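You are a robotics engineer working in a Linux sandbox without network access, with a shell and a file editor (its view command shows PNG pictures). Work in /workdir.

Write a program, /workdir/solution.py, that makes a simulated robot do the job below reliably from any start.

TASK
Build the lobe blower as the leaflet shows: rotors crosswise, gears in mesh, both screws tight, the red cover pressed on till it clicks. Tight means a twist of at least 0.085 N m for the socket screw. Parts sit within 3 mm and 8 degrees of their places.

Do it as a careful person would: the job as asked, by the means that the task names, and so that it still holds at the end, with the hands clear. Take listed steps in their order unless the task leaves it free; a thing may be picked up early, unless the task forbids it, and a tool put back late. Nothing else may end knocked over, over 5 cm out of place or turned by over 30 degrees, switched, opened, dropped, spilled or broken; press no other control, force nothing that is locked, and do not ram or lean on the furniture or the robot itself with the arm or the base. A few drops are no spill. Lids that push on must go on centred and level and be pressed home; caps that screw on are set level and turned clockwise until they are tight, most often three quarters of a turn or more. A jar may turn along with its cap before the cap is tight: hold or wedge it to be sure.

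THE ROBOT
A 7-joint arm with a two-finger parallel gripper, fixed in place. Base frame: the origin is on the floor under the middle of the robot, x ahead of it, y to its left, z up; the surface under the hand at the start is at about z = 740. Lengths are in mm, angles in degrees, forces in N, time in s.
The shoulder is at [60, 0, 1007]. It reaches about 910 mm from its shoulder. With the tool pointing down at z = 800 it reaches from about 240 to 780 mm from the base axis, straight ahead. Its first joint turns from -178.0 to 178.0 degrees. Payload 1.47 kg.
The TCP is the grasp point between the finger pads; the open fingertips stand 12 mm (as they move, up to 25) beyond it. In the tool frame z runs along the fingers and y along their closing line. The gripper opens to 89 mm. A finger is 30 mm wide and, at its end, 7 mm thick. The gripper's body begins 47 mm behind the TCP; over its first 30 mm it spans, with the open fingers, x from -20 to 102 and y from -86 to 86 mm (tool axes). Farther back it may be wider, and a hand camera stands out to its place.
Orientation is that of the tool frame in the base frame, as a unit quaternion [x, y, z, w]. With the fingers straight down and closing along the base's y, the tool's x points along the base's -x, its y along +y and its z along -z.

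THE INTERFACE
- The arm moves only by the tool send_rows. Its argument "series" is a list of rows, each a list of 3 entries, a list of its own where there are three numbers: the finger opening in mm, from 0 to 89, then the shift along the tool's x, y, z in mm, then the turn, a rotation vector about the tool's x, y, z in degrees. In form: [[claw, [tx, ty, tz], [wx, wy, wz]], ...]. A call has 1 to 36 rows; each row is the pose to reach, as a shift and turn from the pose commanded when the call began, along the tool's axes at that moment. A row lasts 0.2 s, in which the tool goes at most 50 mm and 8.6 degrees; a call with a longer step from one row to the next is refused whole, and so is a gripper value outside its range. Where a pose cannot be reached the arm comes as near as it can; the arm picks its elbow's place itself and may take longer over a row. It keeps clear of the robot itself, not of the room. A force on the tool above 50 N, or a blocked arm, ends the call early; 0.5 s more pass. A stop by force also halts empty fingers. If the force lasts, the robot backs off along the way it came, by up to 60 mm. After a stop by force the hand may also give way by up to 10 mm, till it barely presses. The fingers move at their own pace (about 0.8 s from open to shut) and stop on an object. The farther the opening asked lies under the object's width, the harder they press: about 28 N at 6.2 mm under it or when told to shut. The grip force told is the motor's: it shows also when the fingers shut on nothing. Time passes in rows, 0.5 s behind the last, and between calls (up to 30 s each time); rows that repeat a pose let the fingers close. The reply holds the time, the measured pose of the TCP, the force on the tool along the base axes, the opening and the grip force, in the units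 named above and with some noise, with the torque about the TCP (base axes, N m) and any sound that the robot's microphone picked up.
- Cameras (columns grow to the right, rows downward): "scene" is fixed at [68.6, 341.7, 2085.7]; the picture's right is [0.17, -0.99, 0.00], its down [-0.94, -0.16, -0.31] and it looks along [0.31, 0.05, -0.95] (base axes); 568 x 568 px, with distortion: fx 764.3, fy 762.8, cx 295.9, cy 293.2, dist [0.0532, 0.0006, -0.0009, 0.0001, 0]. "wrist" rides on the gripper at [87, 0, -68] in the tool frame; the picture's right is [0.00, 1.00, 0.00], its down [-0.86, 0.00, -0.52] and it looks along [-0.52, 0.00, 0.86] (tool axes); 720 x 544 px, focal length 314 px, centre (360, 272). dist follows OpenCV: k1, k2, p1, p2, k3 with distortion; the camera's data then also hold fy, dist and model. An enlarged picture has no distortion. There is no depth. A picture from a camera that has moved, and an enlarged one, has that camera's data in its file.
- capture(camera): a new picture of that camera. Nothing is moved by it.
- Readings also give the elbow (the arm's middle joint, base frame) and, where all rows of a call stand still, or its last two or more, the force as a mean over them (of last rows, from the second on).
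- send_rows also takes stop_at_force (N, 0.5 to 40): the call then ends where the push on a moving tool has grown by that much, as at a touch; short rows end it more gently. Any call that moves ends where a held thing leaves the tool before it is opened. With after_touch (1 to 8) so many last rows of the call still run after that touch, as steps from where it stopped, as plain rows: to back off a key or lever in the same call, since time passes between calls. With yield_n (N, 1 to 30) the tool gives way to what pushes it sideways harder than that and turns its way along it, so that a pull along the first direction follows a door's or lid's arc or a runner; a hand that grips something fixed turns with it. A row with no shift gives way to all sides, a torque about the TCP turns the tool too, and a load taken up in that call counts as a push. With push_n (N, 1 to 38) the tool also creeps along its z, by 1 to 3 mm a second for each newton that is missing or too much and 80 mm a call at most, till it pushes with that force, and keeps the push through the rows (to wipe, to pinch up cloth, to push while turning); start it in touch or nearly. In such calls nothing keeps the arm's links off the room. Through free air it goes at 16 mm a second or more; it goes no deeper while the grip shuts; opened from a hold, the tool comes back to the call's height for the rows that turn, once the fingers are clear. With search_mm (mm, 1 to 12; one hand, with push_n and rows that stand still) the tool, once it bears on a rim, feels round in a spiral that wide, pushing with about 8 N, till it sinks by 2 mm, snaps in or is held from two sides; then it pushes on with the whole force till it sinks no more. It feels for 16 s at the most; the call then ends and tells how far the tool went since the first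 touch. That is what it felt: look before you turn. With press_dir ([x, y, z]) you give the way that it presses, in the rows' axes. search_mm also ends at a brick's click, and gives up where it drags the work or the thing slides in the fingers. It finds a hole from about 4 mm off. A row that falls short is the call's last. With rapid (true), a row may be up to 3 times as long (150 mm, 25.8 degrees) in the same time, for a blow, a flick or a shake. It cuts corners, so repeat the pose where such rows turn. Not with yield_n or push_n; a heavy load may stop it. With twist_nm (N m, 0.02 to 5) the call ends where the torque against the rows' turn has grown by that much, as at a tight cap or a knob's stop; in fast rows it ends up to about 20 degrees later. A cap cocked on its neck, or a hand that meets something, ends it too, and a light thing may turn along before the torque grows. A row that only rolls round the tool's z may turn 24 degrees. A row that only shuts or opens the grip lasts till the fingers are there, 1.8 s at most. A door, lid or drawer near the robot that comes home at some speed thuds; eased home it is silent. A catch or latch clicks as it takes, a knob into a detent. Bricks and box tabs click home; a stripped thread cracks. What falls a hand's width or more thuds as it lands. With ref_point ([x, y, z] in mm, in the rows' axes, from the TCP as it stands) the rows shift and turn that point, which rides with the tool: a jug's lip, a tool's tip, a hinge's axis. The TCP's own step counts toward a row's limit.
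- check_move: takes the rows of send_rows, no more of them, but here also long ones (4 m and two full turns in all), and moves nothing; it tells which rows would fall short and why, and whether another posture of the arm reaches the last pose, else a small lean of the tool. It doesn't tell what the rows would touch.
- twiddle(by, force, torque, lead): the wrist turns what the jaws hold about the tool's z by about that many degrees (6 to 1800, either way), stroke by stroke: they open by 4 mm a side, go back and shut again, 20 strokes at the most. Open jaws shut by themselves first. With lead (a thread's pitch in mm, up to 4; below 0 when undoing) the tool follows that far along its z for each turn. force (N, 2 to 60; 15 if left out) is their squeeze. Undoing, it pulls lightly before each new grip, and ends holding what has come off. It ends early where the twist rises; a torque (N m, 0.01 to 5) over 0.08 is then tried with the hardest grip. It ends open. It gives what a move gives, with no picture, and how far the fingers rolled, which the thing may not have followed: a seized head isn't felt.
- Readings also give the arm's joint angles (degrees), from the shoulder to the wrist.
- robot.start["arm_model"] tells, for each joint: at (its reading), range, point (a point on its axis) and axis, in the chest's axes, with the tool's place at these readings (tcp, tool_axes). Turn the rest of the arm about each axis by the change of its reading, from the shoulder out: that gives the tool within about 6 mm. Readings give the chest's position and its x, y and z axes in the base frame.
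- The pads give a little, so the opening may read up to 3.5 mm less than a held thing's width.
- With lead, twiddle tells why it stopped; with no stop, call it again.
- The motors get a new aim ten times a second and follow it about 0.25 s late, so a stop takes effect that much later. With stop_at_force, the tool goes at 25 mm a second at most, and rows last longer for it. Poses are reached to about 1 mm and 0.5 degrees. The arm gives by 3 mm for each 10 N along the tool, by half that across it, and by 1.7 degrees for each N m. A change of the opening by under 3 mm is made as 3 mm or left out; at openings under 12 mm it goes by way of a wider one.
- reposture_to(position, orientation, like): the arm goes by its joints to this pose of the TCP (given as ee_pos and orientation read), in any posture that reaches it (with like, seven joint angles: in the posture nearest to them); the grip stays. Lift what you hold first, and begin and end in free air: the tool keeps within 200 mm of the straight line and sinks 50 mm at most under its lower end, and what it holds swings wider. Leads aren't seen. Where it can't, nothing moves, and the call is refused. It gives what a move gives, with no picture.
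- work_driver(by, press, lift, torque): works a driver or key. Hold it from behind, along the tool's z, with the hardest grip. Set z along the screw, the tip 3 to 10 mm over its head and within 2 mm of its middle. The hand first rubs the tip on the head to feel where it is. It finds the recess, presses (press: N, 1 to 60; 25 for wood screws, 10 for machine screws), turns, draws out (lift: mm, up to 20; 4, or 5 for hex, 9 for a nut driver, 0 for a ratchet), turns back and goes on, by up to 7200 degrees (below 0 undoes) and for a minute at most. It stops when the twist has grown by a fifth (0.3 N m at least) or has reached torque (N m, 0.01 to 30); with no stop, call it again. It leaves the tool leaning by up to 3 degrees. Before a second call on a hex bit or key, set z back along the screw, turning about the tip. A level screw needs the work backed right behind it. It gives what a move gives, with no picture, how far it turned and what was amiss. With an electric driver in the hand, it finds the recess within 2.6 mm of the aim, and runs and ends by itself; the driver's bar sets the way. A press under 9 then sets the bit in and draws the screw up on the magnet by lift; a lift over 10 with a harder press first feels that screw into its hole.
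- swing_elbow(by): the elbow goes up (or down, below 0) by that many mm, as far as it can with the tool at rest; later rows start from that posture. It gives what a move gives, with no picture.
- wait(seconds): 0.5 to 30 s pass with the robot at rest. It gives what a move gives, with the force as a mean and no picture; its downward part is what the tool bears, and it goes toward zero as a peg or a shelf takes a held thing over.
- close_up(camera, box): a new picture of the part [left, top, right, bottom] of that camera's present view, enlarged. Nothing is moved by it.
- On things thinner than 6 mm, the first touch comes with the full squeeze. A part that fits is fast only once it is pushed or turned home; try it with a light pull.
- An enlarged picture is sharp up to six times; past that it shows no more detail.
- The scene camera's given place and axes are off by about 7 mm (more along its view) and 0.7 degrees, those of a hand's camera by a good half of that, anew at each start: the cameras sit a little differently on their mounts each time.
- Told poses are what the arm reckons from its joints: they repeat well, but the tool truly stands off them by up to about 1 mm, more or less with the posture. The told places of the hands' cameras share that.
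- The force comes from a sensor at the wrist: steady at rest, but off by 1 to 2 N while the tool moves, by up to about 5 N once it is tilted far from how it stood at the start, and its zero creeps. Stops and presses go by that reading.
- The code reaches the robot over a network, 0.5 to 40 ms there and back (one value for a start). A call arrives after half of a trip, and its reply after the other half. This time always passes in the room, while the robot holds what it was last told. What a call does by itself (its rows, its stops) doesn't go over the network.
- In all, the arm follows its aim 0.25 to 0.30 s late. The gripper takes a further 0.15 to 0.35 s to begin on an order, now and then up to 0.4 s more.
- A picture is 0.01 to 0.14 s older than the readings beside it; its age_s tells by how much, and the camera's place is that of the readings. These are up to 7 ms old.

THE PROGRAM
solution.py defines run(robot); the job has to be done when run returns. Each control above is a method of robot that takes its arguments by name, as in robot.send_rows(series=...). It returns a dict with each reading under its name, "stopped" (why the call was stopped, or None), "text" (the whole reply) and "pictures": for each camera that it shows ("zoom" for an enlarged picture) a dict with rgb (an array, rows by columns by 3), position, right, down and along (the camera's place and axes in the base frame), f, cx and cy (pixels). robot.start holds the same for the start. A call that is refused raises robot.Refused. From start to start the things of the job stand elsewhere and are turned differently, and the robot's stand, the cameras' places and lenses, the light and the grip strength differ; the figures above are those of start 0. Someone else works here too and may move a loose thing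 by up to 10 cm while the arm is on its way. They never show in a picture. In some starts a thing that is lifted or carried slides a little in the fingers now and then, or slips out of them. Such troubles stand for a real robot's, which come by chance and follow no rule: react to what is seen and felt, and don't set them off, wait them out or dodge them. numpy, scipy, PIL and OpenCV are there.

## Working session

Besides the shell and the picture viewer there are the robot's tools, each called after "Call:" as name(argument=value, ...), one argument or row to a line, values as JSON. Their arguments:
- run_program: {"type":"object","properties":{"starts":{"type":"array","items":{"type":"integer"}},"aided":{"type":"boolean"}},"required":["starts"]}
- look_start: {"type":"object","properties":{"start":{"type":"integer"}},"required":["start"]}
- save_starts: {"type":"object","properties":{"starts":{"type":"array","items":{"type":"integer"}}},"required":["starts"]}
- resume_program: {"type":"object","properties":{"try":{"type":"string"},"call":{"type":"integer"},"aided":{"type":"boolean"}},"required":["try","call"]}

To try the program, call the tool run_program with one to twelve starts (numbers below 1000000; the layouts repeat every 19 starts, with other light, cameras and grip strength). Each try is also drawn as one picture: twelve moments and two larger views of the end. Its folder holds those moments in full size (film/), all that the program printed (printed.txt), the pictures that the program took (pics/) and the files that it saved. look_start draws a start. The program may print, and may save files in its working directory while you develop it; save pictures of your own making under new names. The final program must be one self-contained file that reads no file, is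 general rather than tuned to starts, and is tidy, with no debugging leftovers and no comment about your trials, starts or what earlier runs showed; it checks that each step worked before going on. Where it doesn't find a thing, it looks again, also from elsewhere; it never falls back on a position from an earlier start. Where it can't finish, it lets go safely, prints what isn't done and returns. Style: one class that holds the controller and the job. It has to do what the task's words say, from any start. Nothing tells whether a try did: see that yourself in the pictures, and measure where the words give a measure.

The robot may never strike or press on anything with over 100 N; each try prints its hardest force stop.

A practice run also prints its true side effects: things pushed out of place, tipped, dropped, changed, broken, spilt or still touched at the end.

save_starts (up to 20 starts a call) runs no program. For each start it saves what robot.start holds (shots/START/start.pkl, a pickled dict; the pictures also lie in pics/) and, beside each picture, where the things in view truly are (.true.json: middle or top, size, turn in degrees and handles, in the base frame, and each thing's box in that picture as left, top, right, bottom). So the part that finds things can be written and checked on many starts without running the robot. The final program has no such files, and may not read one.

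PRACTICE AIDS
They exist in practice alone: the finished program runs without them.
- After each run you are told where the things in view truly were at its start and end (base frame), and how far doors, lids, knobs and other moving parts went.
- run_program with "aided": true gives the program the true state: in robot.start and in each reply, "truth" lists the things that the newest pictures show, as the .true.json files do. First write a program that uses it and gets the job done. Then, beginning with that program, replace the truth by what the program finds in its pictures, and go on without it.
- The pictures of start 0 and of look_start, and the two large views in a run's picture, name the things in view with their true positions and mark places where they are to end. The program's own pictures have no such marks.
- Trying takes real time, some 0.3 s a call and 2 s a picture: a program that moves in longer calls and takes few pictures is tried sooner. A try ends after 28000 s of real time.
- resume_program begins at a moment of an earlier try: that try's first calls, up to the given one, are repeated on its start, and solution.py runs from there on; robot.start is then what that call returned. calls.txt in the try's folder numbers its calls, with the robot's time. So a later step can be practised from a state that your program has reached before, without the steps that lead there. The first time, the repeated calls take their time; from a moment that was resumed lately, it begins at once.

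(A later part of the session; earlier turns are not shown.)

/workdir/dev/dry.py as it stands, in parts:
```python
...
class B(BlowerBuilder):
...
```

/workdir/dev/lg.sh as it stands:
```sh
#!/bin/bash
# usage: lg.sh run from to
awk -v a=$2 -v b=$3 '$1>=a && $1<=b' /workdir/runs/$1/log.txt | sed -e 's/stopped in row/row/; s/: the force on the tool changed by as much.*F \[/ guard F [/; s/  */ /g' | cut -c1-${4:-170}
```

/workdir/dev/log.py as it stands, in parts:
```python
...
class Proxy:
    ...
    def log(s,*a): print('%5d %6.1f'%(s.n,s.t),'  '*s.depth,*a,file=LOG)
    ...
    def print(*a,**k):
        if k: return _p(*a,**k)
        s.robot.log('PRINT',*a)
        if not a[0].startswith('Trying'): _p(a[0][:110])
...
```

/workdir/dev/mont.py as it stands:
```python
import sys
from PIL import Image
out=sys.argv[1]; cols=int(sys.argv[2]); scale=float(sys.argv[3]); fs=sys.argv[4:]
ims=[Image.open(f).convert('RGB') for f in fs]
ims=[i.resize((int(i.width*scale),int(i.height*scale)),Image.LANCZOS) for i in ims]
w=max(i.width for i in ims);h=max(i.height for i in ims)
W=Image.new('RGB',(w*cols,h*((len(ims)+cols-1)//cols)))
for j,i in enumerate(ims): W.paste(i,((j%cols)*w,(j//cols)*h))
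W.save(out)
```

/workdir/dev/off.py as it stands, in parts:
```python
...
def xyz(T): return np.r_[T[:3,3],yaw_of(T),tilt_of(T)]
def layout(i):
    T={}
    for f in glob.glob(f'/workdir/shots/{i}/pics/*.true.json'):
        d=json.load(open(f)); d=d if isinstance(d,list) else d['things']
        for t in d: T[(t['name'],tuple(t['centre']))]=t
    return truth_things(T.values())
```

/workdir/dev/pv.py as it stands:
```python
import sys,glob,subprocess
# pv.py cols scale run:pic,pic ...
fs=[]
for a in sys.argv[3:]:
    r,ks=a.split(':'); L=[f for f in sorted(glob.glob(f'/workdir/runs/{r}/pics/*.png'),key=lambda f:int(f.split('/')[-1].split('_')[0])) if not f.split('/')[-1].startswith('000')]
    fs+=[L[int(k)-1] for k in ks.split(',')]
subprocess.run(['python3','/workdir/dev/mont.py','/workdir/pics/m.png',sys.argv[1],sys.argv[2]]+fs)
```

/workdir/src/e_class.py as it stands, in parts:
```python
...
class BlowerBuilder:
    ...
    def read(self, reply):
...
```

View /workdir/pics/m.png

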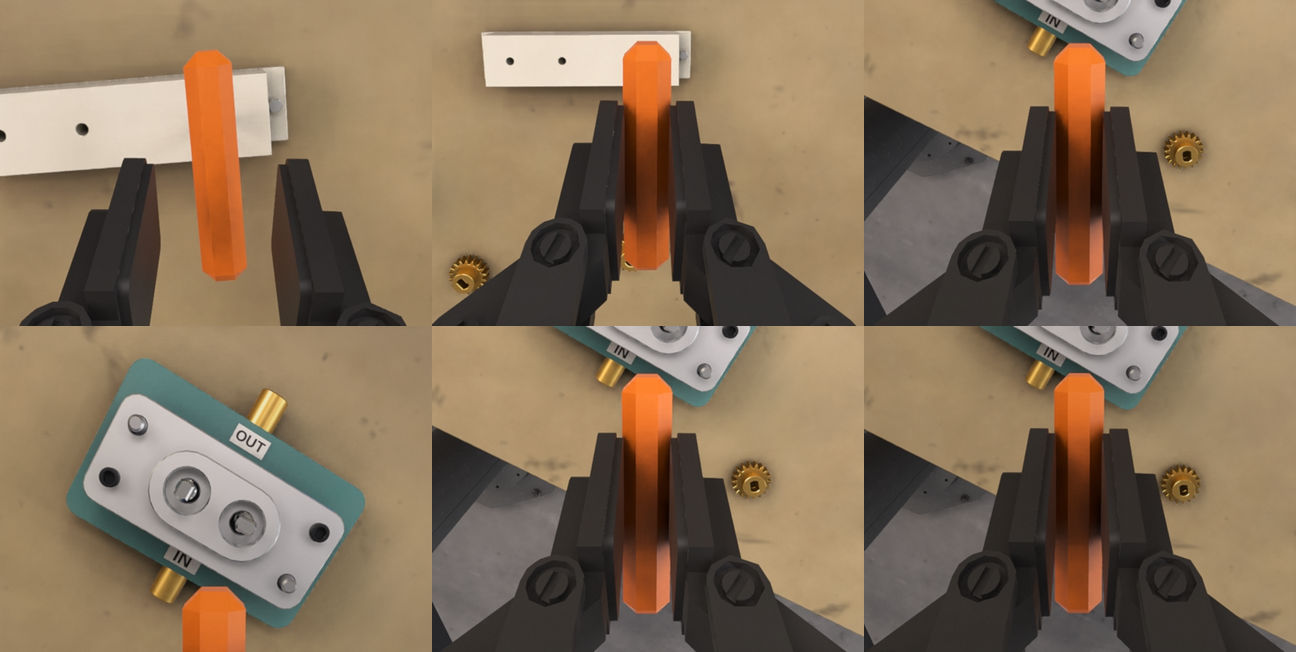

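```bash
cd /workdir; for s in 14 2 12 8 13 7; do echo "== $s"; awk '/> tighten/{f=1} f' runs/022_start$s/log.txt | grep -v turn_key | sed -e 's/  */ /g; s/TRUE.*//' | cut -c1-130 | head -13; done
```

```text
== 14
 694 1009.7 > tighten key
 694 1009.7 choose_grasp key (7, 30) lean 0.0 fits True r 655 
 697 1016.1 spot key True pic 84 [0.82] [706.39 116.7 745.24 45.08 2.36] 
 705 1025.6 measure_grip True pic 85 [0.91] [-1.9 2.1 0. ] [-1.1 -1.1 -0.1] op 14.0 
 707 1028.2 spot base True pic 86 [1.0] [ 514.84 217.4 740.58 -137.26 0.05] 
 708 1028.2 measure_grip True pic 87 [0.91] [-0.1 -0.1 0. ] [ 0.1 0. -0. ] op 14.0 
 722 1045.8 press z 73.8 short 1.8 F [ 0.4 -0.5 5.8]/4 op 14.0 
 732 1059.2 > tighten key
 734 1061.1 spot base True pic 88 [0.99] [ 514.71 217.65 740.67 -137.27 0.05] 
 735 1061.1 measure_grip True pic 89 [0.88] [-0. -0.7 0. ] [0.4 0. 0.1] op 14.0 
 747 1075.3 press z 73.9 short 1.9 F [ 1.2 -0.8 4.2]/4 op 14.0 
 757 1088.6 > put_back key
 757 1088.6 > park 
== 2
 745 1068.9 > tighten key
 745 1068.9 choose_grasp key (6, 30) lean 7.0 fits True r 687 
 748 1076.5 spot key True pic 72 [0.79] [748.9 76.56 744.98 44.75 3.6 ] 
 748 1076.5 choose_grasp key (7, 30) lean 0.0 fits True r 693 
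 751 1078.9 spot key True pic 73 [0.9] [746.71 77.37 744.99 45.13 2.21] 
 757 1087.0 STOP send_rows stopped in row 6: the held thing left the tool; the commanded pose is now the measured one F [-0.4, 0.2
 757 1087.0 RAISE read RuntimeError('the key slipped out of the fingers')
 757 1087.0 PRINT Trying again, as the key slipped out of the fingers.
 757 1087.0 > back_off 
 760 1090.3 > tighten key
 760 1090.3 > find key
 770 1103.2 spot key False pic 77 [0.52] [741.73 80.11 745.18 46.29 0. ] 
 786 1125.9 spot key True pic 83 [0.56] [740.28 82.1 744.86 50.24 1.58] 
== 12
 669 990.4 > tighten key
 669 990.4 choose_grasp key (3, 30) lean 28.0 fits True r 768 
 672 997.1 spot key True pic 70 [0.67] [812.36 147.59 744.95 44.97 0.23] 
 680 1007.1 measure_grip True pic 71 [0.65, 0.86] [ 6.1 -0.5 6.6] [-0. 4.7 0.2] op 14.0 
 682 1011.0 spot base True pic 72 [1.0] [ 461.22 328.47 740.37 -138.85 0.03] 
 683 1011.0 measure_grip True pic 73 [0.79] [-1.3 0.1 -0.6] [-0.1 -0.7 0. ] op 14.0 
 697 1029.6 press z 71.7 short -0.3 F [ 0.5 -0.4 0.4]/4 op 14.0 
 747 1097.2 press z 72.0 short -0.0 F [ 0.1 -0.3 0.1]/4 op 14.0 
 794 1162.0 press z 72.3 short 0.3 F [ 0. 0.1 -0.1]/4 op 14.0 
 840 1225.7 press z 72.0 short -0.0 F [0. 0.2 0.2]/4 op 14.0 
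 890 1293.4 press z 71.0 short -1.0 F [0.1 0. 0.2]/4 op 14.0 
 941 1362.2 press z 70.1 short -1.9 F [0.3 0. 0. ]/4 op 14.0 
 987 1425.9 press z 71.7 short -0.3 F [0.4 0. 0. ]/4 op 14.0 
== 8
 748 1083.2 > tighten key
 748 1083.2 choose_grasp key (4, 30) lean 21.0 fits True r 740 
 751 1089.5 spot key True pic 82 [0.62] [776.9 182.43 745.22 45.02 0.36] 
 761 1100.8 measure_grip True pic 83 [0.59, 0.88] [ 7.7 -0.1 4.1] [ 0.1 4.6 -0.1] op 14.0 
 763 1104.4 spot base True pic 84 [1.0] [436.52 336.17 740.4 41.88 0.02] 
 764 1104.4 measure_grip True pic 85 [0.87] [-0.5 0.1 -0.2] [ 0. -0.3 -0.1] op 14.0 
 780 1122.3 press z 76.4 short 4.4 F [-0.3 0.8 4.4]/4 op 14.0 
 822 1179.6 press z 76.3 short 4.3 F [-0.9 -0.5 4.4]/4 op 14.0 
 841 1205.1 press z 76.2 short 4.2 F [-0.4 0.9 5.9]/4 op 14.0 
 862 1232.9 press z 70.9 short -1.1 F [-0.3 0. -0.2]/4 op 14.0 
 912 1298.6 press z 70.7 short -1.3 F [-0.2 0. 0.4]/4 op 14.0 
 962 1364.3 press z 72.1 short 0.1 F [-0.2 0.2 0. ]/4 op 14.0 
 1013 1431.1 press z 70.1 short -1.9 F [-0.3 0.2 0.4]/4 op 14.0 
== 13
 889 1285.8 > tighten key
 889 1285.8 choose_grasp key (3, 30) lean 28.0 fits True r 767 
 891 1291.6 spot key True pic 110 [0.67] [812.52 149.49 745.1 45.21 0.44] 
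 898 1300.1 measure_grip True pic 111 [0.48, 0.81] [ 7.3 -0.5 6.1] [-0. 5. 0.3] op 13.9 
 901 1303.8 spot base True pic 112 [0.99] [622.12 320.74 740.33 -35.81 0.02] 
 902 1303.8 measure_grip True pic 113 [0.66, 0.71] [1.4 0.1 0.7] [-0.1 0.8 -0. ] op 13.9 
 920 1324.5 press z 71.7 short -0.3 F [-0.5 -0.3 0. ]/4 op 13.9 
 971 1391.6 press z 69.8 short -2.2 F [-0.3 -0.4 0.2]/4 op 13.9 
 1021 1457.6 press z 71.6 short -0.4 F [ 0. -0.3 -0.1]/4 op 13.9 
 1071 1523.6 press z 71.7 short -0.3 F [-0.2 -0.2 -0.1]/4 op 13.9 
 1119 1587.7 press z 71.9 short -0.1 F [-0.4 -0.4 0. ]/4 op 13.9 
 1170 1654.7 press z 71.4 short -0.6 F [-0.4 -0.4 0.2]/4 op 13.9 
 1200 1695.2 > tighten key
== 7
 665 979.0 > tighten key
 665 979.0 choose_grasp key (7, 30) lean 0.0 fits True r 657 
 668 986.0 spot key True pic 76 [0.88] [708.74 114.8 744.92 44.89 1.33] 
 675 994.7 measure_grip True pic 77 [0.87] [-2.3 -0.2 0. ] [ 0. -1.3 0.1] op 14.0 
 677 997.3 spot base True pic 78 [1.0] [503.18 305.71 740.05 69.62 0.05] 
 678 997.3 measure_grip True pic 79 [0.88] [-0. 0. 0.1] [-0. -0. -0.] op 14.0 
 689 1010.8 press z 76.3 short 4.3 F [-1. -1.9 7.1]/4 op 14.0 
 703 1030.0 > tighten key
 705 1032.3 spot base True pic 80 [1.0] [503.54 305.76 740.08 69.61 0.06] 
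 706 1032.3 measure_grip True pic 81 [0.91] [-0.1 0.5 0.1] [-0.3 0. -0.1] op 14.0 
 720 1049.4 press z 80.0 short 8.0 F [-0.3 -1.6 5.1]/4 op 14.0 
 734 1068.7 > put_back key
 734 1068.7 > park 
```

```bash
cd /workdir; cat dev/dry.py; ls shots | tr '\n' ' '; python3 - <<'E'
exec(open('/workdir/dev/off.py').read())
for i in range(19):
    L=layout(i); S=[p for k,p in L if k=='screw']; D=[p for k,p in L if k=='dowel']; B=[p for k,p in L if k=='base']
    print(i,'screws',[p[:2,3].round().tolist() for p in S],'dowels',[p[:2,3].round().tolist() for p in D],'base',xyz(B[0])[[0,1,3]] if B else None)
E
```

```text
import sys,os,pickle,glob,json,time
os.environ['OMP_NUM_THREADS']='1'; os.environ['OPENBLAS_NUM_THREADS']='1'
exec(open('dev/off.py').read())
exec(compile(''.join(open(f).read() for f in sorted(glob.glob('src/[e-g]_*.py'))),'cls','exec'))
def racks(T):
    d=[p for k,p in T if k=='dowel']; c=[p for k,p in T if k=='screw']; mid=lambda x:(x[0][:3,3]+x[1][:3,3])/2*[1,1,0]+[0,0,740]; y=yaw_of(d[0])
    R=flat(*mid(c),y)@flat(35)
    return [('dowel rack',flat(*mid(d),y)@flat(-70)),('screw rack',R),('key',R@flat(50,0,5,90))]
class Fake:
    class Refused(Exception): pass
    def __init__(s,i):
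        s.start=pickle.load(open(f'shots/{i}/start.pkl','rb')); s.T=frame(s.start['ee_pos'],Rotation.from_quat(s.start['orientation']).as_rotvec(degrees=True)); s.op=89; s.t=0; s.b=None; s.bad=0
    def rep(s,stop=None):
        return {'ee_pos':s.T[:3,3],'orientation':Rotation.from_matrix(s.T[:3,:3]).as_quat(),'wrist_force':[0,0,0],'wrist_torque':[0,0,0],'opening':s.op,'stopped':stop,'text':'heard: snap','joint angles':[0]*7,'t':s.t}
    def send_rows(s,series,**k):
        assert 1<=len(series)<=36; A=s.T; P=A
        for c,t,w in series:
            Q=A@frame(t,w); d,a=apart(P,Q); r=turn_of(inv(P)@Q)
            assert d<=50 and (a<=8.6 or a<=24 and norm(r[:2])<.05 and d<1.5),(d,a,r)
            if not posture(Q): s.bad+=1
            P=Q
        s.T=P; s.t+=.2*len(series)+.5; s.op=series[-1][0] or s.b.want
        return s.rep()
    def reposture_to(s,position,orientation,like): s.T=frame(position,Rotation.from_quat(orientation).as_rotvec(degrees=True)); return s.rep()
class B(BlowerBuilder):
    def survey(s):
        T=layout(s.i); T+=racks(T)
        s.things=[SimpleNamespace(kind=k,pose=p,home=p,lost=False,seat=None,failed=[]) for k,p in T]; s.base=s.the('base'); s.want=10
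        if s.i in LEAF: s.things.append(SimpleNamespace(kind='leaflet',pose=LEAF[s.i],home=None,lost=False,seat=None,failed=[]))
        s.repose(from_polar(0,500,1080,90))
    def spot(s,t,reach=8): return True
    def measure_grip(s): return True
    def sits(s,p): p.pose=s.base.pose@p.seat; return True
    def grasp(s,part,index):
        g=GRASPS[part.kind][index]; s.want=g.width; s.notes.append('%s%s%s'%(part.kind[:3],round(tilt_of(g.grip@FINGERS_DOWN)) or '','' if g.fits else '!')); super().grasp(part,index)
    def run_down(s,p): s.want=10; super().run_down(p)
    def press(s,goal,force,tare,step=2):
        s.straight(shifted(goal,UP*(1 if s.held and s.held.kind=='key' else 1.4 if force!=6 else 0))); return 1.4 if force!=6 else 0
    def turn_key(s,a):
        super().turn_key(a); s.k=getattr(s,'k',0)+1 if a<0 else 0
        if s.k>30: s.wrench=np.r_[0,0,0,0,0,200]
    def park(s): s.notes.append('park'); super().park()
    def draw_near(s):
        p=s.base.pose; super().draw_near()
        if apart(p,s.base.pose)[0]>1: s.notes.append('slide%.0f'%apart(p,s.base.pose)[0])
def likeness(views,eye,kind,points): return np.ones(points.shape[:-1])
LEAF={}
for i in map(int,sys.argv[1:]):
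    t=time.process_time(); R=Fake(i); b=B(R); R.b=b; b.i=i; b.notes=[]; print('L',i,end=' '); b.build(); print('   ',*b.notes,'sim %.0f cpu %.0f bad %d'%(R.t,time.process_time()-t,R.bad),flush=True)
0 1 10 11 12 13 14 15 16 17 18 2 3 4 5 6 7 8 9 0 screws [[704.0, 258.0], [732.0, 230.0]] dowels [[375.0, 573.0], [403.0, 544.0]] base [445. 297. 134.]
1 screws [[704.0, 258.0], [732.0, 230.0]] dowels [[375.0, 573.0], [403.0, 544.0]] base [ 458.  295. -158.]
2 screws [[668.0, 152.0], [697.0, 124.0]] dowels [[339.0, 467.0], [368.0, 438.0]] base [ 449.  283. -108.]
3 screws [[739.0, 152.0], [767.0, 124.0]] dowels [[410.0, 467.0], [438.0, 438.0]] base [504. 224. -46.]
4 screws [[530.0, -215.0], [530.0, -255.0]] dowels [[520.0, 240.0], [520.0, 200.0]] base [469.  -6.  96.]
5 screws [[633.0, 187.0], [661.0, 159.0]] dowels [[304.0, 502.0], [332.0, 474.0]] base [457. 210.  26.]
6 screws [[598.0, 223.0], [626.0, 194.0]] dowels [[269.0, 537.0], [297.0, 509.0]] base [ 323.  340. -137.]
7 screws [[633.0, 187.0], [661.0, 159.0]] dowels [[304.0, 502.0], [332.0, 474.0]] base [504. 306.  70.]
8 screws [[704.0, 258.0], [732.0, 230.0]] dowels [[375.0, 573.0], [403.0, 544.0]] base [437. 336.  42.]
9 screws [[668.0, 152.0], [697.0, 124.0]] dowels [[339.0, 467.0], [368.0, 438.0]] base [429. 187.  41.]
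10 screws [[598.0, 223.0], [626.0, 194.0]] dowels [[269.0, 537.0], [297.0, 509.0]] base [396. 397. 138.]
11 screws [[562.0, 258.0], [590.0, 230.0]] dowels [[233.0, 573.0], [262.0, 544.0]] base [495. 351. 129.]
12 screws [[739.0, 223.0], [767.0, 194.0]] dowels [[410.0, 537.0], [438.0, 509.0]] base [461. 329.  41.]
13 screws [[739.0, 223.0], [767.0, 194.0]] dowels [[410.0, 537.0], [438.0, 509.0]] base [653. 334. -36.]
14 screws [[633.0, 187.0], [661.0, 159.0]] dowels [[304.0, 502.0], [332.0, 474.0]] base [ 514.  217. -137.]
15 screws [[530.0, -365.0], [530.0, -405.0]] dowels [[520.0, 90.0], [520.0, 50.0]] base [ 456. -102.   67.]
16 screws [[630.0, -265.0], [630.0, -305.0]] dowels [[620.0, 190.0], [620.0, 150.0]] base [461.   0.  73.]
17 screws [[739.0, 152.0], [767.0, 124.0]] dowels [[410.0, 467.0], [438.0, 438.0]] base [549. 286. -56.]
18 screws [[562.0, 258.0], [590.0, 230.0]] dowels [[233.0, 573.0], [262.0, 544.0]] base [312. 321.  31.]
```

```bash
cd /workdir; dev/lg.sh 022_start7 703 770 130; echo; dev/lg.sh 022_start14 757 880 130 | head -50
```

```text
 703 1030.0 > tighten key
 705 1032.3 spot base True pic 80 [1.0] [503.54 305.76 740.08 69.61 0.06] TRUE d=[-0.5 -0.7 -0.6] dyaw=0.4 tilt=0/0.1 z=[ 0. 25.] 
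 706 1032.3 measure_grip True pic 81 [0.91] [-0.1 0.5 0.1] [-0.3 0. -0.1] op 14.0 
 720 1049.4 press z 80.0 short 8.0 F [-0.3 -1.6 5.1]/4 op 14.0 
 721 1050.8 turn_key -7 z 80.0 F [-1.5 -1.5 4.5] M 0 
 722 1052.2 turn_key -7 z 80.1 F [-0.6 -2.1 4.1] M 10 
 723 1053.5 turn_key -7 z 80.1 F [-1.3 -1.3 4.7] M 10 
 724 1054.9 turn_key -7 z 80.0 F [-0.1 -1.9 4.7] M 10 
 725 1056.3 turn_key -7 z 79.9 F [-0.5 -1.8 4.2] M 10 
 726 1057.7 turn_key -7 z 77.3 F [-0.4 -0.7 1.7] M -10 
 727 1059.0 turn_key -7 z 77.4 F [-0.5 -0.3 2.6] M 0 
 728 1060.4 turn_key -7 z 77.4 F [ 0.3 -0.6 2.3] M 110 
 729 1061.8 turn_key -3 z 77.3 F [-0.4 -0.5 2.9] M 130 
 730 1063.2 turn_key -3 z 77.3 F [ 0.5 -0.7 2.5] M 150 
 731 1064.5 turn_key 4 z 77.3 F [-0.8 -0.3 2.2] M 0 
 734 1068.7 > put_back key
 734 1068.7 > park 
 735 1068.7 measure_grip True pic 82 [0.68, 0.87] [-0.5 -0.1 4.2] [0.1 0.1 0.1] op 14.0 
 749 1087.9 press z 31.4 short 2.9 F [-0.2 0.8 6.8]/6 op 14.0 
 755 1094.6 press z 31.2 short 2.7 F [-1.1 -0.1 8.2]/6 op 14.0 
 761 1101.2 press z 31.2 short 2.7 F [0.2 0.2 6.6]/6 op 14.0 
 767 1107.9 press z 31.1 short 2.6 F [-1.5 0.2 7.5]/6 op 14.0 

 757 1088.6 > put_back key
 757 1088.6 > park 
 758 1088.6 measure_grip True pic 90 [0.92] [0.1 0. 0. ] [ 0. 0. -0.] op 14.0 
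 771 1105.3 press z 31.8 short 3.3 F [-0.8 0. 8.2]/6 op 14.0 
 776 1110.6 press z 31.7 short 3.2 F [-0.9 0. 7. ]/6 op 14.0 
 781 1115.9 press z 31.8 short 3.3 F [-1.2 -0.7 7.1]/6 op 14.0 
 786 1121.1 press z 31.7 short 3.2 F [ 0.1 -0.2 6.8]/6 op 14.0 
 791 1126.4 press z 31.7 short 3.2 F [-0.2 -1. 6.4]/6 op 14.0 
 796 1131.7 press z 31.6 short 3.1 F [-1. -0.5 6.9]/6 op 14.0 
 801 1136.9 press z 31.8 short 3.3 F [-0.3 -0.4 6.9]/6 op 14.0 
 806 1142.2 press z 31.8 short 3.3 F [-1.7 0.1 7.4]/6 op 14.0 
 811 1147.6 press z 31.8 short 3.3 F [0.4 0.6 6.2]/6 op 14.0 
 816 1152.8 press z 31.7 short 3.2 F [-1.5 0.1 7.6]/6 op 14.0 
 821 1158.1 press z 31.6 short 3.1 F [-0.6 0.7 7.1]/6 op 14.0 
 826 1163.4 press z 31.7 short 3.2 F [-1.4 0.2 8. ]/6 op 14.0 
 831 1168.6 press z 31.4 short 2.9 F [-1.7 0.4 7.6]/6 op 14.0 
 836 1173.9 press z 31.6 short 3.1 F [ 0. -0.7 7.3]/6 op 14.0 
 841 1179.3 press z 31.7 short 3.2 F [-1.7 0.1 7.5]/6 op 14.0 
 846 1184.6 press z 31.5 short 3.0 F [ 0.4 -0.9 6.2]/6 op 14.0 
 851 1190.0 press z 31.5 short 3.0 F [-0.6 -1.1 7. ]/6 op 14.0 
 851 1190.0 RAISE lower RuntimeError("the key doesn't go in")
 851 1190.0 PRINT Trying again, as the key doesn't go in.
 851 1190.0 > back_off 
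 853 1193.1 > put_back key
 853 1193.1 > park 
 854 1193.1 measure_grip True pic 91 [0.86] [-0.3 -1.3 0. ] [ 0.7 -0.1 0. ] op 14.0 
 868 1209.5 press z 31.5 short 3.0 F [-0.2 0.4 7.4]/6 op 14.0 
 874 1215.9 press z 31.6 short 3.1 F [0. 0.6 8.1]/6 op 14.0 
 879 1221.2 press z 31.5 short 3.0 F [-0.2 0.3 6.9]/6 op 14.0 
```

```bash
cd /workdir; dev/lg.sh 022_start2 745 970 120; grep -n "^ *7[45][0-9] \|^ *80[0-6] " runs/022_start2/calls.txt | cut -c1-150 | head -30; python3 dev/pv.py 3 0.6 022_start2:73,77,83,84,90,95
```

```text
 745 1068.9 standing screw -1.4 pic 71 [1.0, 1.0] TRUE d=[-0.2 -0.3 -0.7] dyaw=0.0 tilt=0/0.0 z=[17. 78.] 
 745 1068.9 > tighten key
 745 1068.9 choose_grasp key (6, 30) lean 7.0 fits True r 687 
 748 1076.5 spot key True pic 72 [0.79] [748.9 76.56 744.98 44.75 3.6 ] 
 748 1076.5 choose_grasp key (7, 30) lean 0.0 fits True r 693 
 751 1078.9 spot key True pic 73 [0.9] [746.71 77.37 744.99 45.13 2.21] 
 757 1087.0 STOP send_rows row 6: the held thing left the tool; the commanded pose is now the measured one F [-0.4, 0.2,
 757 1087.0 RAISE read RuntimeError('the key slipped out of the fingers')
 757 1087.0 PRINT Trying again, as the key slipped out of the fingers.
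 757 1087.0 > back_off 
 760 1090.3 > tighten key
 760 1090.3 > find key
 770 1103.2 spot key False pic 77 [0.52] [741.73 80.11 745.18 46.29 0. ] 
 786 1125.9 spot key True pic 83 [0.56] [740.28 82.1 744.86 50.24 1.58] 
 786 1125.9 choose_grasp key (6, 30) lean 7.0 fits True r 685 
 788 1128.5 spot key True pic 84 [0.89] [743.55 83.32 744.77 45.45 2.78] 
 788 1128.5 choose_grasp key (22, 30) lean 0.0 fits True r 689 
 791 1136.6 spot key True pic 85 [0.85] [741.43 79.35 744.57 45.56 0.23] 
 791 1136.6 choose_grasp key (23, 30) lean 7.0 fits True r 686 
 794 1138.8 spot key True pic 86 [0.88] [743.21 77.92 744.57 45.52 1.28] 
 805 1152.2 STOP send_rows row 5: the held thing left the tool; the commanded pose is now the measured one F [-0.7, 0.0,
 805 1152.2 RAISE read RuntimeError('the key slipped out of the fingers')
 805 1152.2 PRINT Trying again, as the key slipped out of the fingers.
 805 1152.2 > back_off 
 808 1155.3 > tighten key
 808 1155.3 > find key
 832 1190.1 spot key False pic 95 [0.26] [ 726.59 -96.21 742.78 -130.08 87.6 ] 
 849 1212.0 RAISE find RuntimeError('the key is nowhere to be seen')
 849 1212.0 PRINT Trying again, as the key is nowhere to be seen.
 849 1212.0 > back_off 
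 852 1218.9 > tighten key
 852 1218.9 > find key
 863 1238.7 spot key False pic 105 [0.19] [566.98 46.45 742.78 46.95 87.6 ] 
 867 1243.0 spot key False pic 106 [0.26] [ 722.04 -99.96 742.78 -132.95 87.6 ] 
 886 1274.4 spot key False pic 113 [0.26] [ 722.42 -100.93 742.78 -132.95 87.6 ] 
 907 1308.5 spot key False pic 120 [0.24] [ 723.66 -100.32 742.78 -132.29 87.6 ] 
 907 1308.5 RAISE find RuntimeError('the key is nowhere to be seen')
 907 1308.5 PRINT Trying again, as the key is nowhere to be seen.
 907 1308.5 > back_off 
 910 1311.6 > tighten key
 910 1311.6 > find key
 920 1324.3 spot key False pic 124 [0.18] [569.17 48.83 742.78 44.75 87.6 ] 
 923 1327.7 spot key False pic 125 [0.28] [ 722.1 -100.03 742.78 -132.95 87.6 ] 
 944 1359.6 spot key False pic 132 [0.27] [ 722.42 -100.93 742.78 -132.95 87.6 ] 
 962 1381.7 RAISE find RuntimeError('the key is nowhere to be seen')
 962 1381.7 PRINT Giving up, as the key is nowhere to be seen. Not done: tighten a screw, tighten a screw, put the key b
 962 1381.7 > withdraw 
 962 1381.7 > back_off 
 966 1389.9 END cpu 97 pics 138
740:740 1063.7 s send_rows
741:741 1064.6 s send_rows
742:742 1066.2 s send_rows
743:743 1068.0 s send_rows
744:744 1068.9 s send_rows
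745:745 1069.0 s close_up
746:746 1075.0 s send_rows
747:747 1076.5 s swing_elbow
748:748 1076.5 s close_up
749:749 1078.1 s send_rows
750:750 1078.9 s swing_elbow
751:751 1079.0 s close_up
752:752 1080.1 s send_rows
753:753 1081.0 s swing_elbow
754:754 1082.8 s send_rows
755:755 1083.7 s send_rows
756:756 1085.3 s send_rows
757:757 1087.0 s send_rows
758:758 1088.4 s send_rows
759:759 1089.3 s send_rows
800:800 1145.6 s send_rows
801:801 1146.5 s send_rows
802:802 1147.5 s send_rows
803:803 1149.1 s send_rows
804:804 1150.8 s send_rows
805:805 1152.2 s send_rows
806:806 1153.3 s send_rows
```

View /workdir/pics/m.png

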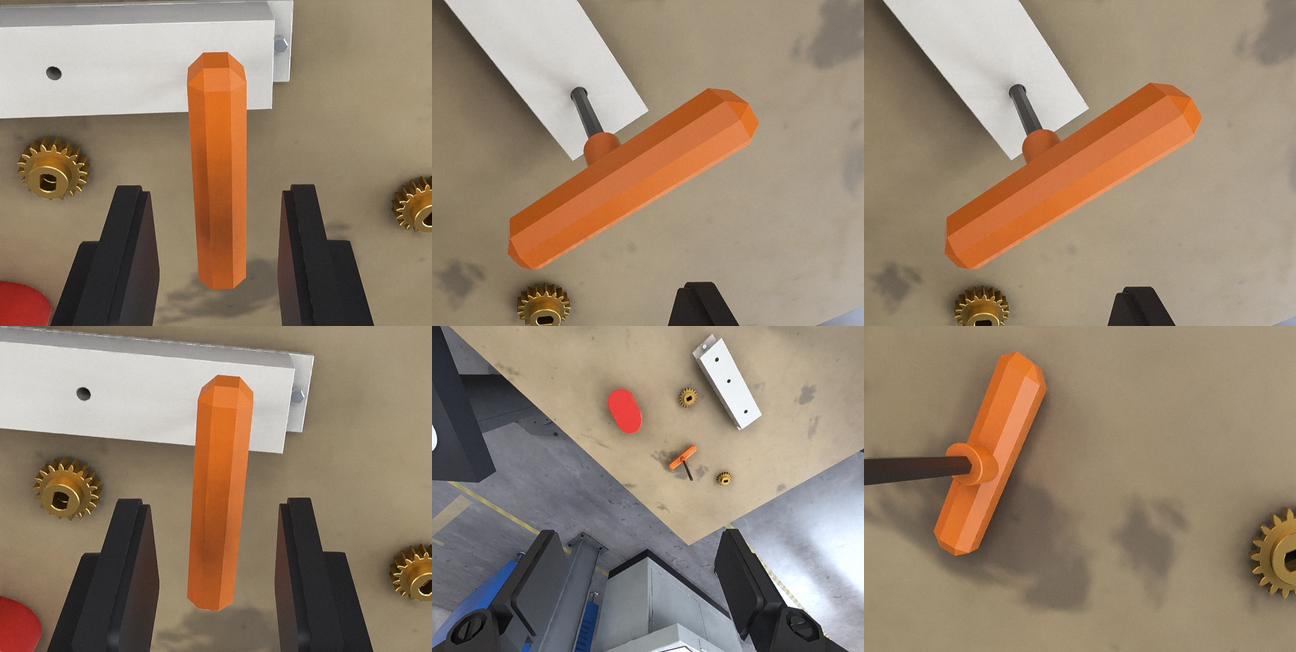

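```bash
cd /workdir; python3 - <<'E'
import re,glob
for f in sorted(glob.glob('runs/02[12]_*/log.txt')):
    out=[]; kind=None; n=0
    for l in open(f):
        m=re.search(r'choose_grasp (\w+)',l)
        if m: kind=m.group(1)
        m=re.search(r'^\s*(\d+)\s+([\d.]+)\s+measure_grip (\w+) pic (\d+) (\[.*?\]) \[(.*?)\] \[(.*?)\]',l)
        if m:
            d=[float(x) for x in m.group(6).split()]; r=[float(x) for x in m.group(7).split()]
            if max(abs(d[2]),)>1.2 or max(map(abs,r))>3 or m.group(3)=='False': out.append('%s@%s %s d%s r%s'%(kind,m.group(1),m.group(3)[0],d,r))
        if 'slipped out' in l and 'RAISE' in l: out.append('DROP %s@%s'%(kind,l.split()[0]))
    print(f[5:-8]); [print('    ',o) for o in out[:14]]
E
```

```text
Traceback (most recent call last):
  File "<stdin>", line 10, in <module>
TypeError: 'float' object is not iterable
```

```bash
cd /workdir; cat > dev/slips.py <<'E'
import re,glob,sys
for f in sorted(sum((glob.glob('runs/%s_*/log.txt'%a) for a in sys.argv[1:]),[])):
    out=[]; kind=None; n=0
    for l in open(f):
        m=re.search(r'choose_grasp (\w+)',l)
        if m: kind=m.group(1)
        m=re.search(r'^\s*(\d+)\s+([\d.]+)\s+measure_grip (\w+) pic (\d+) (\[.*?\]) \[(.*?)\] \[(.*?)\]',l)
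        if m:
            d=[float(x) for x in m.group(6).split()]; r=[float(x) for x in m.group(7).split()]
            if abs(d[2])>1.5 or max(map(abs,r))>3 or m.group(3)=='False': out.append('%s@%s/p%s%s dx%.1f dz%.1f r%.0f'%(kind,m.group(1),m.group(4),'' if m.group(3)=='True' else ' FAIL',d[0],d[2],r[1]))
        if 'slipped out' in l and 'RAISE' in l: out.append('DROP %s@%s'%(kind,l.split()[0]))
    print(f[5:-8],'; '.join(out[:16]))
E
python3 dev/slips.py 021 022
```

```text
021_start2 DROP dowel@237
021_start5 dowel@215/p33 dx1.5 dz-0.5 r10
021_start7 DROP head@436; head@517/p77 dx0.0 dz3.1 r-0
022_start0 rotor@573/p64 dx0.4 dz-0.0 r0
022_start1 DROP casing@269
022_start12 key@680/p71 dx6.1 dz6.6 r5; key@2614/p75 dx-4.0 dz5.3 r-2; key@4591/p77 dx28.2 dz10.3 r18; DROP key@4870
022_start13 rotor@445/p54 FAIL dx0.0 dz0.0 r0; rotor@486/p56 dx-25.7 dz-10.7 r-18; rotor@489/p57 dx-18.1 dz-8.2 r-24; key@898/p111 dx7.3 dz6.1 r5
022_start14 DROP dowel@180; key@1056/p93 dx1.7 dz4.2 r1; bearing@1233/p101 dx-0.5 dz2.6 r0
022_start2 rotor@365/p45 dx12.2 dz-6.5 r15; screw@619/p68 dx-3.0 dz3.6 r0; DROP key@757; DROP key@805
022_start3 key@740/p82 dx7.8 dz4.5 r5
022_start4 rotor@351/p47 dx-34.5 dz-16.9 r-32
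022_start7 DROP dowel@230; DROP head@414; key@735/p82 dx-0.5 dz4.2 r0; DROP gear@1033
022_start8 rotor@422/p60 dx21.1 dz-7.1 r22; key@761/p83 dx7.7 dz4.1 r5; key@3547/p89 dx-1.6 dz4.1 r0; key@5064/p91 dx8.9 dz6.4 r5; DROP key@5313
```

```bash
cd /workdir; dev/lg.sh 022_start4 268 400 150; 
```

```text
 273 388.3 measure_grip True pic 38 [0.99] [-0. 0.3 0. ] [ 0.2 -0.3 -0.1] op 58.1 TRUE d=[-0.2 0.7 0.7] dyaw=0.3 tilt=0/0.2 z=[106. 143.] 
 276 392.9 spot base True pic 39 [0.91] [468.88 -5.82 739.58 96.26 0.05] TRUE d=[ 0.1 -0.2 -0.1] dyaw=-0.3 tilt=0/0.0 z=[ 0. 25.] 
 277 392.9 measure_grip True pic 40 [0.97] [ 0. 0.1 -0. ] [-0.1 -0. 0. ] op 58.1 TRUE d=[ 0.7 -0.6 0.9] dyaw=-0.4 tilt=0/0.4 z=[113. 151.] 
 285 402.5 press z 78.6 short 0.1 F [0. 0.4 0.2]/6 op 58.1 
 290 411.2 press z 24.5 short 1.2 F [-1.9 -0.7 12.6]/9 op 58.1 
 292 413.0 > draw_near 
 296 417.4 standing casing -0.2 pic 41 [1.0, 1.0] TRUE d=[ 0.1 -0.2 -0.1] dyaw=-0.3 tilt=0/0.0 z=[25. 62.] 
 296 417.4 > install rotor
 296 417.4 choose_grasp rotor (187, 26) lean 0.0 fits True r 391 
 298 420.7 spot rotor True pic 42 [0.82] [294.62 313.43 739.43 164.66 0.01] TRUE d=[ 0.4 -0.4 0.1] dyaw=0.3 tilt=0/0.0 z=[ 0. 91.] 
 305 430.6 measure_grip True pic 43 [0.93] [-0.2 -0.3 0. ] [ 0.5 -0.1 -0.4] op 10.0 TRUE d=[0.8 0.4 0.6] dyaw=-0.2 tilt=0/0.7 z=[106. 197.] 
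 308 434.1 spot base True pic 44 [1.0] [469.26 -6.1 739.89 96.25 0.05] TRUE d=[-0.3 0.1 -0.4] dyaw=-0.3 tilt=0/0.0 z=[ 0. 25.] 
 309 434.1 measure_grip True pic 45 [0.94] [-0.1 -0. 0. ] [ 0. -0.2 0.2] op 10.0 TRUE d=[ 0.8 -0.1 1.2] dyaw=-0.0 tilt=1/0.4 z=[114. 205.] 
 319 447.0 press z 48.7 short 1.2 F [0. 1.8 6.4]/6 op 10.0 
 320 448.1 STOP send_rows row 3 guard F [-0.2, 0.1, -2.7]
 323 451.5 press z 46.1 short 24.6 F [-2.2 1.8 7.5]/6 op 10.0 
 325 453.4 press z 37.5 short 16.0 F [-2.3 10.8 18.7]/6 op 9.7 
 327 455.3 press z 38.3 short 16.8 F [-1.7 8.3 17.9]/6 op 9.7 
 329 457.2 press z 38.3 short 16.8 F [-2.4 6.7 18.5]/6 op 9.7 
 331 459.0 press z 38.7 short 17.2 F [-5.7 7.8 21.4]/6 op 9.7 
 333 460.9 press z 38.3 short 16.8 F [-2.1 6.4 18.3]/6 op 9.7 
 335 462.8 press z 38.8 short 17.3 F [-7. 6.8 22. ]/6 op 9.7 
 337 464.6 press z 38.6 short 17.1 F [-3.4 6.8 20.9]/6 op 9.7 
 339 466.5 press z 38.8 short 17.3 F [-8.4 5.2 22.3]/6 op 9.7 
 341 468.4 press z 38.4 short 16.9 F [-4.9 6.5 21. ]/6 op 9.7 
 343 470.6 press z 38.6 short 17.1 F [-1.5 6.1 18.9]/6 op 9.7 
 343 470.6 RAISE lower RuntimeError("the rotor doesn't go in")
 343 470.6 PRINT Trying again, as the rotor doesn't go in.
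 343 470.6 > back_off 
 345 473.6 > install rotor
 350 477.6 spot base True pic 46 [1.0] [469.26 -6.16 739.99 96.25 0.05] TRUE d=[-0.3 0.2 -0.5] dyaw=-0.3 tilt=0/0.0 z=[ 0. 25.] 
 351 477.6 measure_grip True pic 47 [0.37, 0.56] [-34.5 -0.1 -16.9] [ 0.5 -31.8 -0.8] op 9.7 TRUE d=[ 1.6 -13.6 -4.4] dyaw=-16.6 tilt=22/32.1 z=[111. 
 351 477.6 RAISE install RuntimeError("the rotor can't reach its place as it is held")
 351 477.6 PRINT Trying again, as the rotor can't reach its place as it is held.
 351 477.6 > back_off 
 353 480.2 > install rotor
 353 480.2 > park 
 354 480.2 measure_grip True pic 48 [0.61, 0.63] [ 0.1 -0. 0. ] [-0.1 0. 0.2] op 9.7 TRUE d=[ 1.6 -13.5 -4.4] dyaw=-16.4 tilt=22/32.1 z=[111. 214.] 
 365 498.7 press z -2.1 short -0.6 F [ 0.3 -0.1 0.7]/4 op 9.7 
 370 504.6 choose_grasp rotor (187, 26) lean 0.0 fits True r 465 
 372 506.6 spot rotor False pic 49 [0.01] [405.56 311.15 739.73 87. 0. ] TRUE d=[-56.6 -31.1 -34.2] dyaw=-19.0 tilt=90/0.0 z=[ 0. 23.] 
 372 506.6 > find rotor
 374 508.9 spot rotor False pic 50 [0.08] [405.56 311.15 739.73 87. 0. ] TRUE d=[-56.6 -31.1 -34.2] dyaw=-19.0 tilt=90/0.0 z=[ 0. 23.] 
 376 511.1 spot rotor False pic 51 [0.12] [405.56 311.15 739.73 87. 0. ] TRUE d=[-56.6 -31.1 -34.2] dyaw=-19.0 tilt=90/0.0 z=[ 0. 23.] 
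 384 522.6 spot rotor False pic 55 [0.35] [366.87 288.55 739.73 44.87 0. ] TRUE d=[-17.9 -8.6 -34.2] dyaw=23.1 tilt=90/0.0 z=[ 0. 23.] 
 386 524.4 spot rotor False pic 56 [0.01] [247.66 224.41 739.73 89.74 0. ] TRUE d=[101.3 55.6 -34.2] dyaw=-21.7 tilt=90/0.0 z=[ 0. 23.] 
 388 527.6 spot rotor True pic 57 [0.74] [ 390.54 263.82 751.38 -111.66 91.29] TRUE d=[ 0.7 -0.6 0.6] dyaw=-0.3 tilt=90/91.3 z=[ 0. 23.] 
 388 527.6 choose_grasp rotor (379, 18) lean 90.0 fits False r 423 
 390 530.2 spot rotor True pic 58 [0.69] [ 390.65 263.7 750.82 -111.67 90.66] TRUE d=[ 0.6 -0.5 0.7] dyaw=-0.3 tilt=90/90.7 z=[ 0. 23.] 
 397 542.4 measure_grip True pic 59 [0.73, 0.67] [-1.3 0.2 0.2] [0. 0.2 0.1] op 10.0 TRUE d=[-0.3 -0.1 1.5] dyaw=0.5 tilt=90/90.5 z=[106. 130.] 
 397 542.4 > park 
 398 542.4 measure_grip True pic 60 [0.72, 0.69] [-0.1 0.2 0.1] [-0. 0.1 -0.1] op 10.0 TRUE d=[-0.4 -0.1 1.6] dyaw=0.4 tilt=90/90.4 z=[106. 129.] 
```

```bash
cd /workdir; dev/lg.sh 022_start0 355 500 150; 
```

```text
 358 509.3 press z 24.7 short 1.1 F [ 0.1 2.1 11.3]/9 op 58.1 
 360 511.3 > draw_near 
 364 515.9 standing casing -0.2 pic 46 [1.0, 0.98] TRUE d=[ 0.1 0.2 -1.1] dyaw=0.5 tilt=0/0.0 z=[25. 62.] 
 364 515.9 > install rotor
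 364 515.9 choose_grasp rotor (22, 26) lean 0.0 fits True r 506 
 366 520.1 spot rotor True pic 47 [0.82] [322.59 432.99 740.13 41.7 0.01] TRUE d=[-0.6 0. -0.6] dyaw=0.3 tilt=0/0.0 z=[ 0. 91.] 
 374 531.4 measure_grip True pic 48 [0.83] [-0.3 0.2 0. ] [ 0.1 -0.6 0.5] op 9.4 TRUE d=[ 0.1 0.5 -0.6] dyaw=0.4 tilt=0/0.3 z=[106. 197.] 
 376 534.8 spot base True pic 49 [0.96] [445.44 296.54 740.35 133.7 0.03] TRUE d=[-0.4 0.5 -0.9] dyaw=0.3 tilt=0/0.0 z=[ 0. 25.] 
 377 534.8 measure_grip True pic 50 [0.82] [0. 0. 0.] [-0.1 0.1 0.1] op 9.4 TRUE d=[ 0.4 0.6 -0.4] dyaw=0.8 tilt=1/0.4 z=[114. 206.] 
 389 550.3 press z 47.1 short -0.4 F [-0.4 -0.1 -0.2]/6 op 9.4 
 394 557.3 press z 20.0 short -1.5 F [-0.1 0.2 -0.4]/6 op 9.4 
 399 563.2 press z 12.6 short 1.3 F [-0.5 -0.4 7.3]/7 op 9.4 
 405 569.2 standing rotor 0.9 pic 51 [0.86, 0.86] TRUE d=[-0.5 1. 0.2] dyaw=-0.7 tilt=0/0.0 z=[ 13. 104.] 
 405 569.2 > install rotor
 405 569.2 choose_grasp rotor (7, 26) lean 0.0 fits True r 596 
 408 574.0 spot rotor True pic 52 [0.83] [278.5 554.33 740. 69.65 0.01] TRUE d=[-0.5 0.7 -0.5] dyaw=0.4 tilt=0/0.0 z=[ 0. 91.] 
 408 574.0 choose_grasp rotor (7, 26) lean 0.0 fits True r 596 
 412 577.6 spot rotor True pic 53 [0.87] [278.51 554.12 739.66 69.63 0.02] TRUE d=[-0.5 0.9 -0.2] dyaw=0.4 tilt=0/0.0 z=[ 0. 91.] 
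 420 588.9 measure_grip True pic 54 [0.91] [0.2 0.2 0. ] [ 0.2 0. -0.1] op 10.1 TRUE d=[0.3 0.8 0.7] dyaw=0.1 tilt=0/0.4 z=[105. 196.] 
 422 592.0 spot base True pic 55 [0.97] [445.54 296.95 740.52 133.68 0.03] TRUE d=[-0.5 0. -1. ] dyaw=0.3 tilt=0/0.0 z=[ 0. 25.] 
 423 592.0 measure_grip True pic 56 [0.84] [-0.1 0.1 0. ] [-0. -0.2 -0.2] op 10.1 TRUE d=[-0. 1.1 0.4] dyaw=-0.3 tilt=0/0.3 z=[120. 212.] 
 432 604.9 press z 48.7 short 1.2 F [-1.5 -1.7 8.3]/6 op 10.1 
 433 606.1 STOP send_rows row 3 guard F [-0.3, -0.6, -2.2]
 435 608.5 press z 46.8 short 25.3 F [-1. -0.9 7.1]/6 op 10.1 
 437 610.5 press z 38.3 short 16.8 F [-5.3 -6.3 20.4]/6 op 10.1 
 439 612.5 press z 38.0 short 16.5 F [-4.2 -2.8 18. ]/6 op 10.1 
 441 614.5 press z 37.9 short 16.4 F [-4.2 -4.9 18.1]/6 op 10.1 
 443 616.5 press z 37.8 short 16.3 F [-5. -2.1 17.5]/6 op 10.1 
 445 618.5 press z 37.6 short 16.1 F [-7.1 -6.8 20.4]/6 op 10.1 
 447 620.5 press z 37.6 short 16.1 F [-6. -4. 18.9]/6 op 10.1 
 449 622.5 press z 37.6 short 16.1 F [-4.3 -5.7 18.4]/6 op 10.1 
 451 624.5 press z 37.6 short 16.1 F [-7.2 -5.6 19.9]/6 op 10.1 
 453 626.5 press z 37.4 short 15.9 F [-5.1 -5. 18.7]/6 op 10.1 
 455 628.7 press z 37.8 short 16.3 F [-5.4 -4.1 18.6]/6 op 10.1 
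 455 628.7 RAISE lower RuntimeError("the rotor doesn't go in")
 455 628.7 PRINT Trying again, as the rotor doesn't go in.
 455 628.7 > back_off 
 457 631.9 > install rotor
 460 634.1 spot base True pic 57 [0.97] [445.42 296.84 740.69 133.7 0.03] TRUE d=[-0.4 0.2 -1.2] dyaw=0.3 tilt=0/0.0 z=[ 0. 25.] 
 461 634.1 measure_grip True pic 58 [0.56, 0.63] [ 0.9 0.3 -0. ] [-0.2 0.4 -0.9] op 10.1 TRUE d=[-1.6 0.4 7.4] dyaw=-0.3 tilt=10/0.7 z=[123. 222.] 
 469 646.0 press z 47.7 short 0.2 F [ 0.1 -0.3 0.2]/6 op 10.1 
 470 647.8 STOP send_rows row 6 guard F [-0.5, -0.9, -2.4]
 472 650.2 press z 37.6 short 16.1 F [-0.2 -1.6 7.6]/6 op 10.1 
 474 652.2 press z 37.5 short 16.0 F [-5.3 -7.2 19.1]/6 op 10.1 
 476 654.1 press z 37.7 short 16.2 F [-6.9 -5.3 19.3]/6 op 10.1 
 478 656.1 press z 37.9 short 16.4 F [-4.4 -5.8 19.2]/6 op 10.1 
 480 658.1 press z 37.9 short 16.4 F [-3.4 -3.1 17.4]/6 op 10.1 
 482 660.1 press z 37.9 short 16.4 F [-3.6 -4.9 18.8]/6 op 10.1 
 484 662.1 press z 37.7 short 16.2 F [-2.4 -1.2 16.4]/6 op 10.1 
 486 664.1 press z 37.7 short 16.2 F [-1.7 -3.4 17. ]/6 op 10.1 
 488 666.1 press z 37.7 short 16.2 F [-4.9 -3.9 19. ]/6 op 10.1 
 490 668.1 press z 37.8 short 16.3 F [-2.9 -2.6 17.6]/6 op 10.1 
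 492 670.3 press z 37.7 short 16.2 F [-5.9 -2.9 18. ]/6 op 10.1 
 492 670.3 RAISE lower RuntimeError("the rotor doesn't go in")
 492 670.3 PRINT Trying again, as the rotor doesn't go in.
 492 670.3 > back_off 
 494 673.5 > install rotor
 497 675.8 spot base True pic 59 [0.99] [445.51 296.81 740.55 133.67 0.03] TRUE d=[-0.5 0.2 -1.1] dyaw=0.3 tilt=0/0.0 z=[ 0. 25.] 
 498 675.8 measure_grip True pic 60 [0.55, 0.57] [ 0.1 0.6 -0. ] [-0.3 0.3 0.5] op 10.1 TRUE d=[-1.1 0.2 8.4] dyaw=-2.4 tilt=10/0.7 z=[124. 221.] 
```

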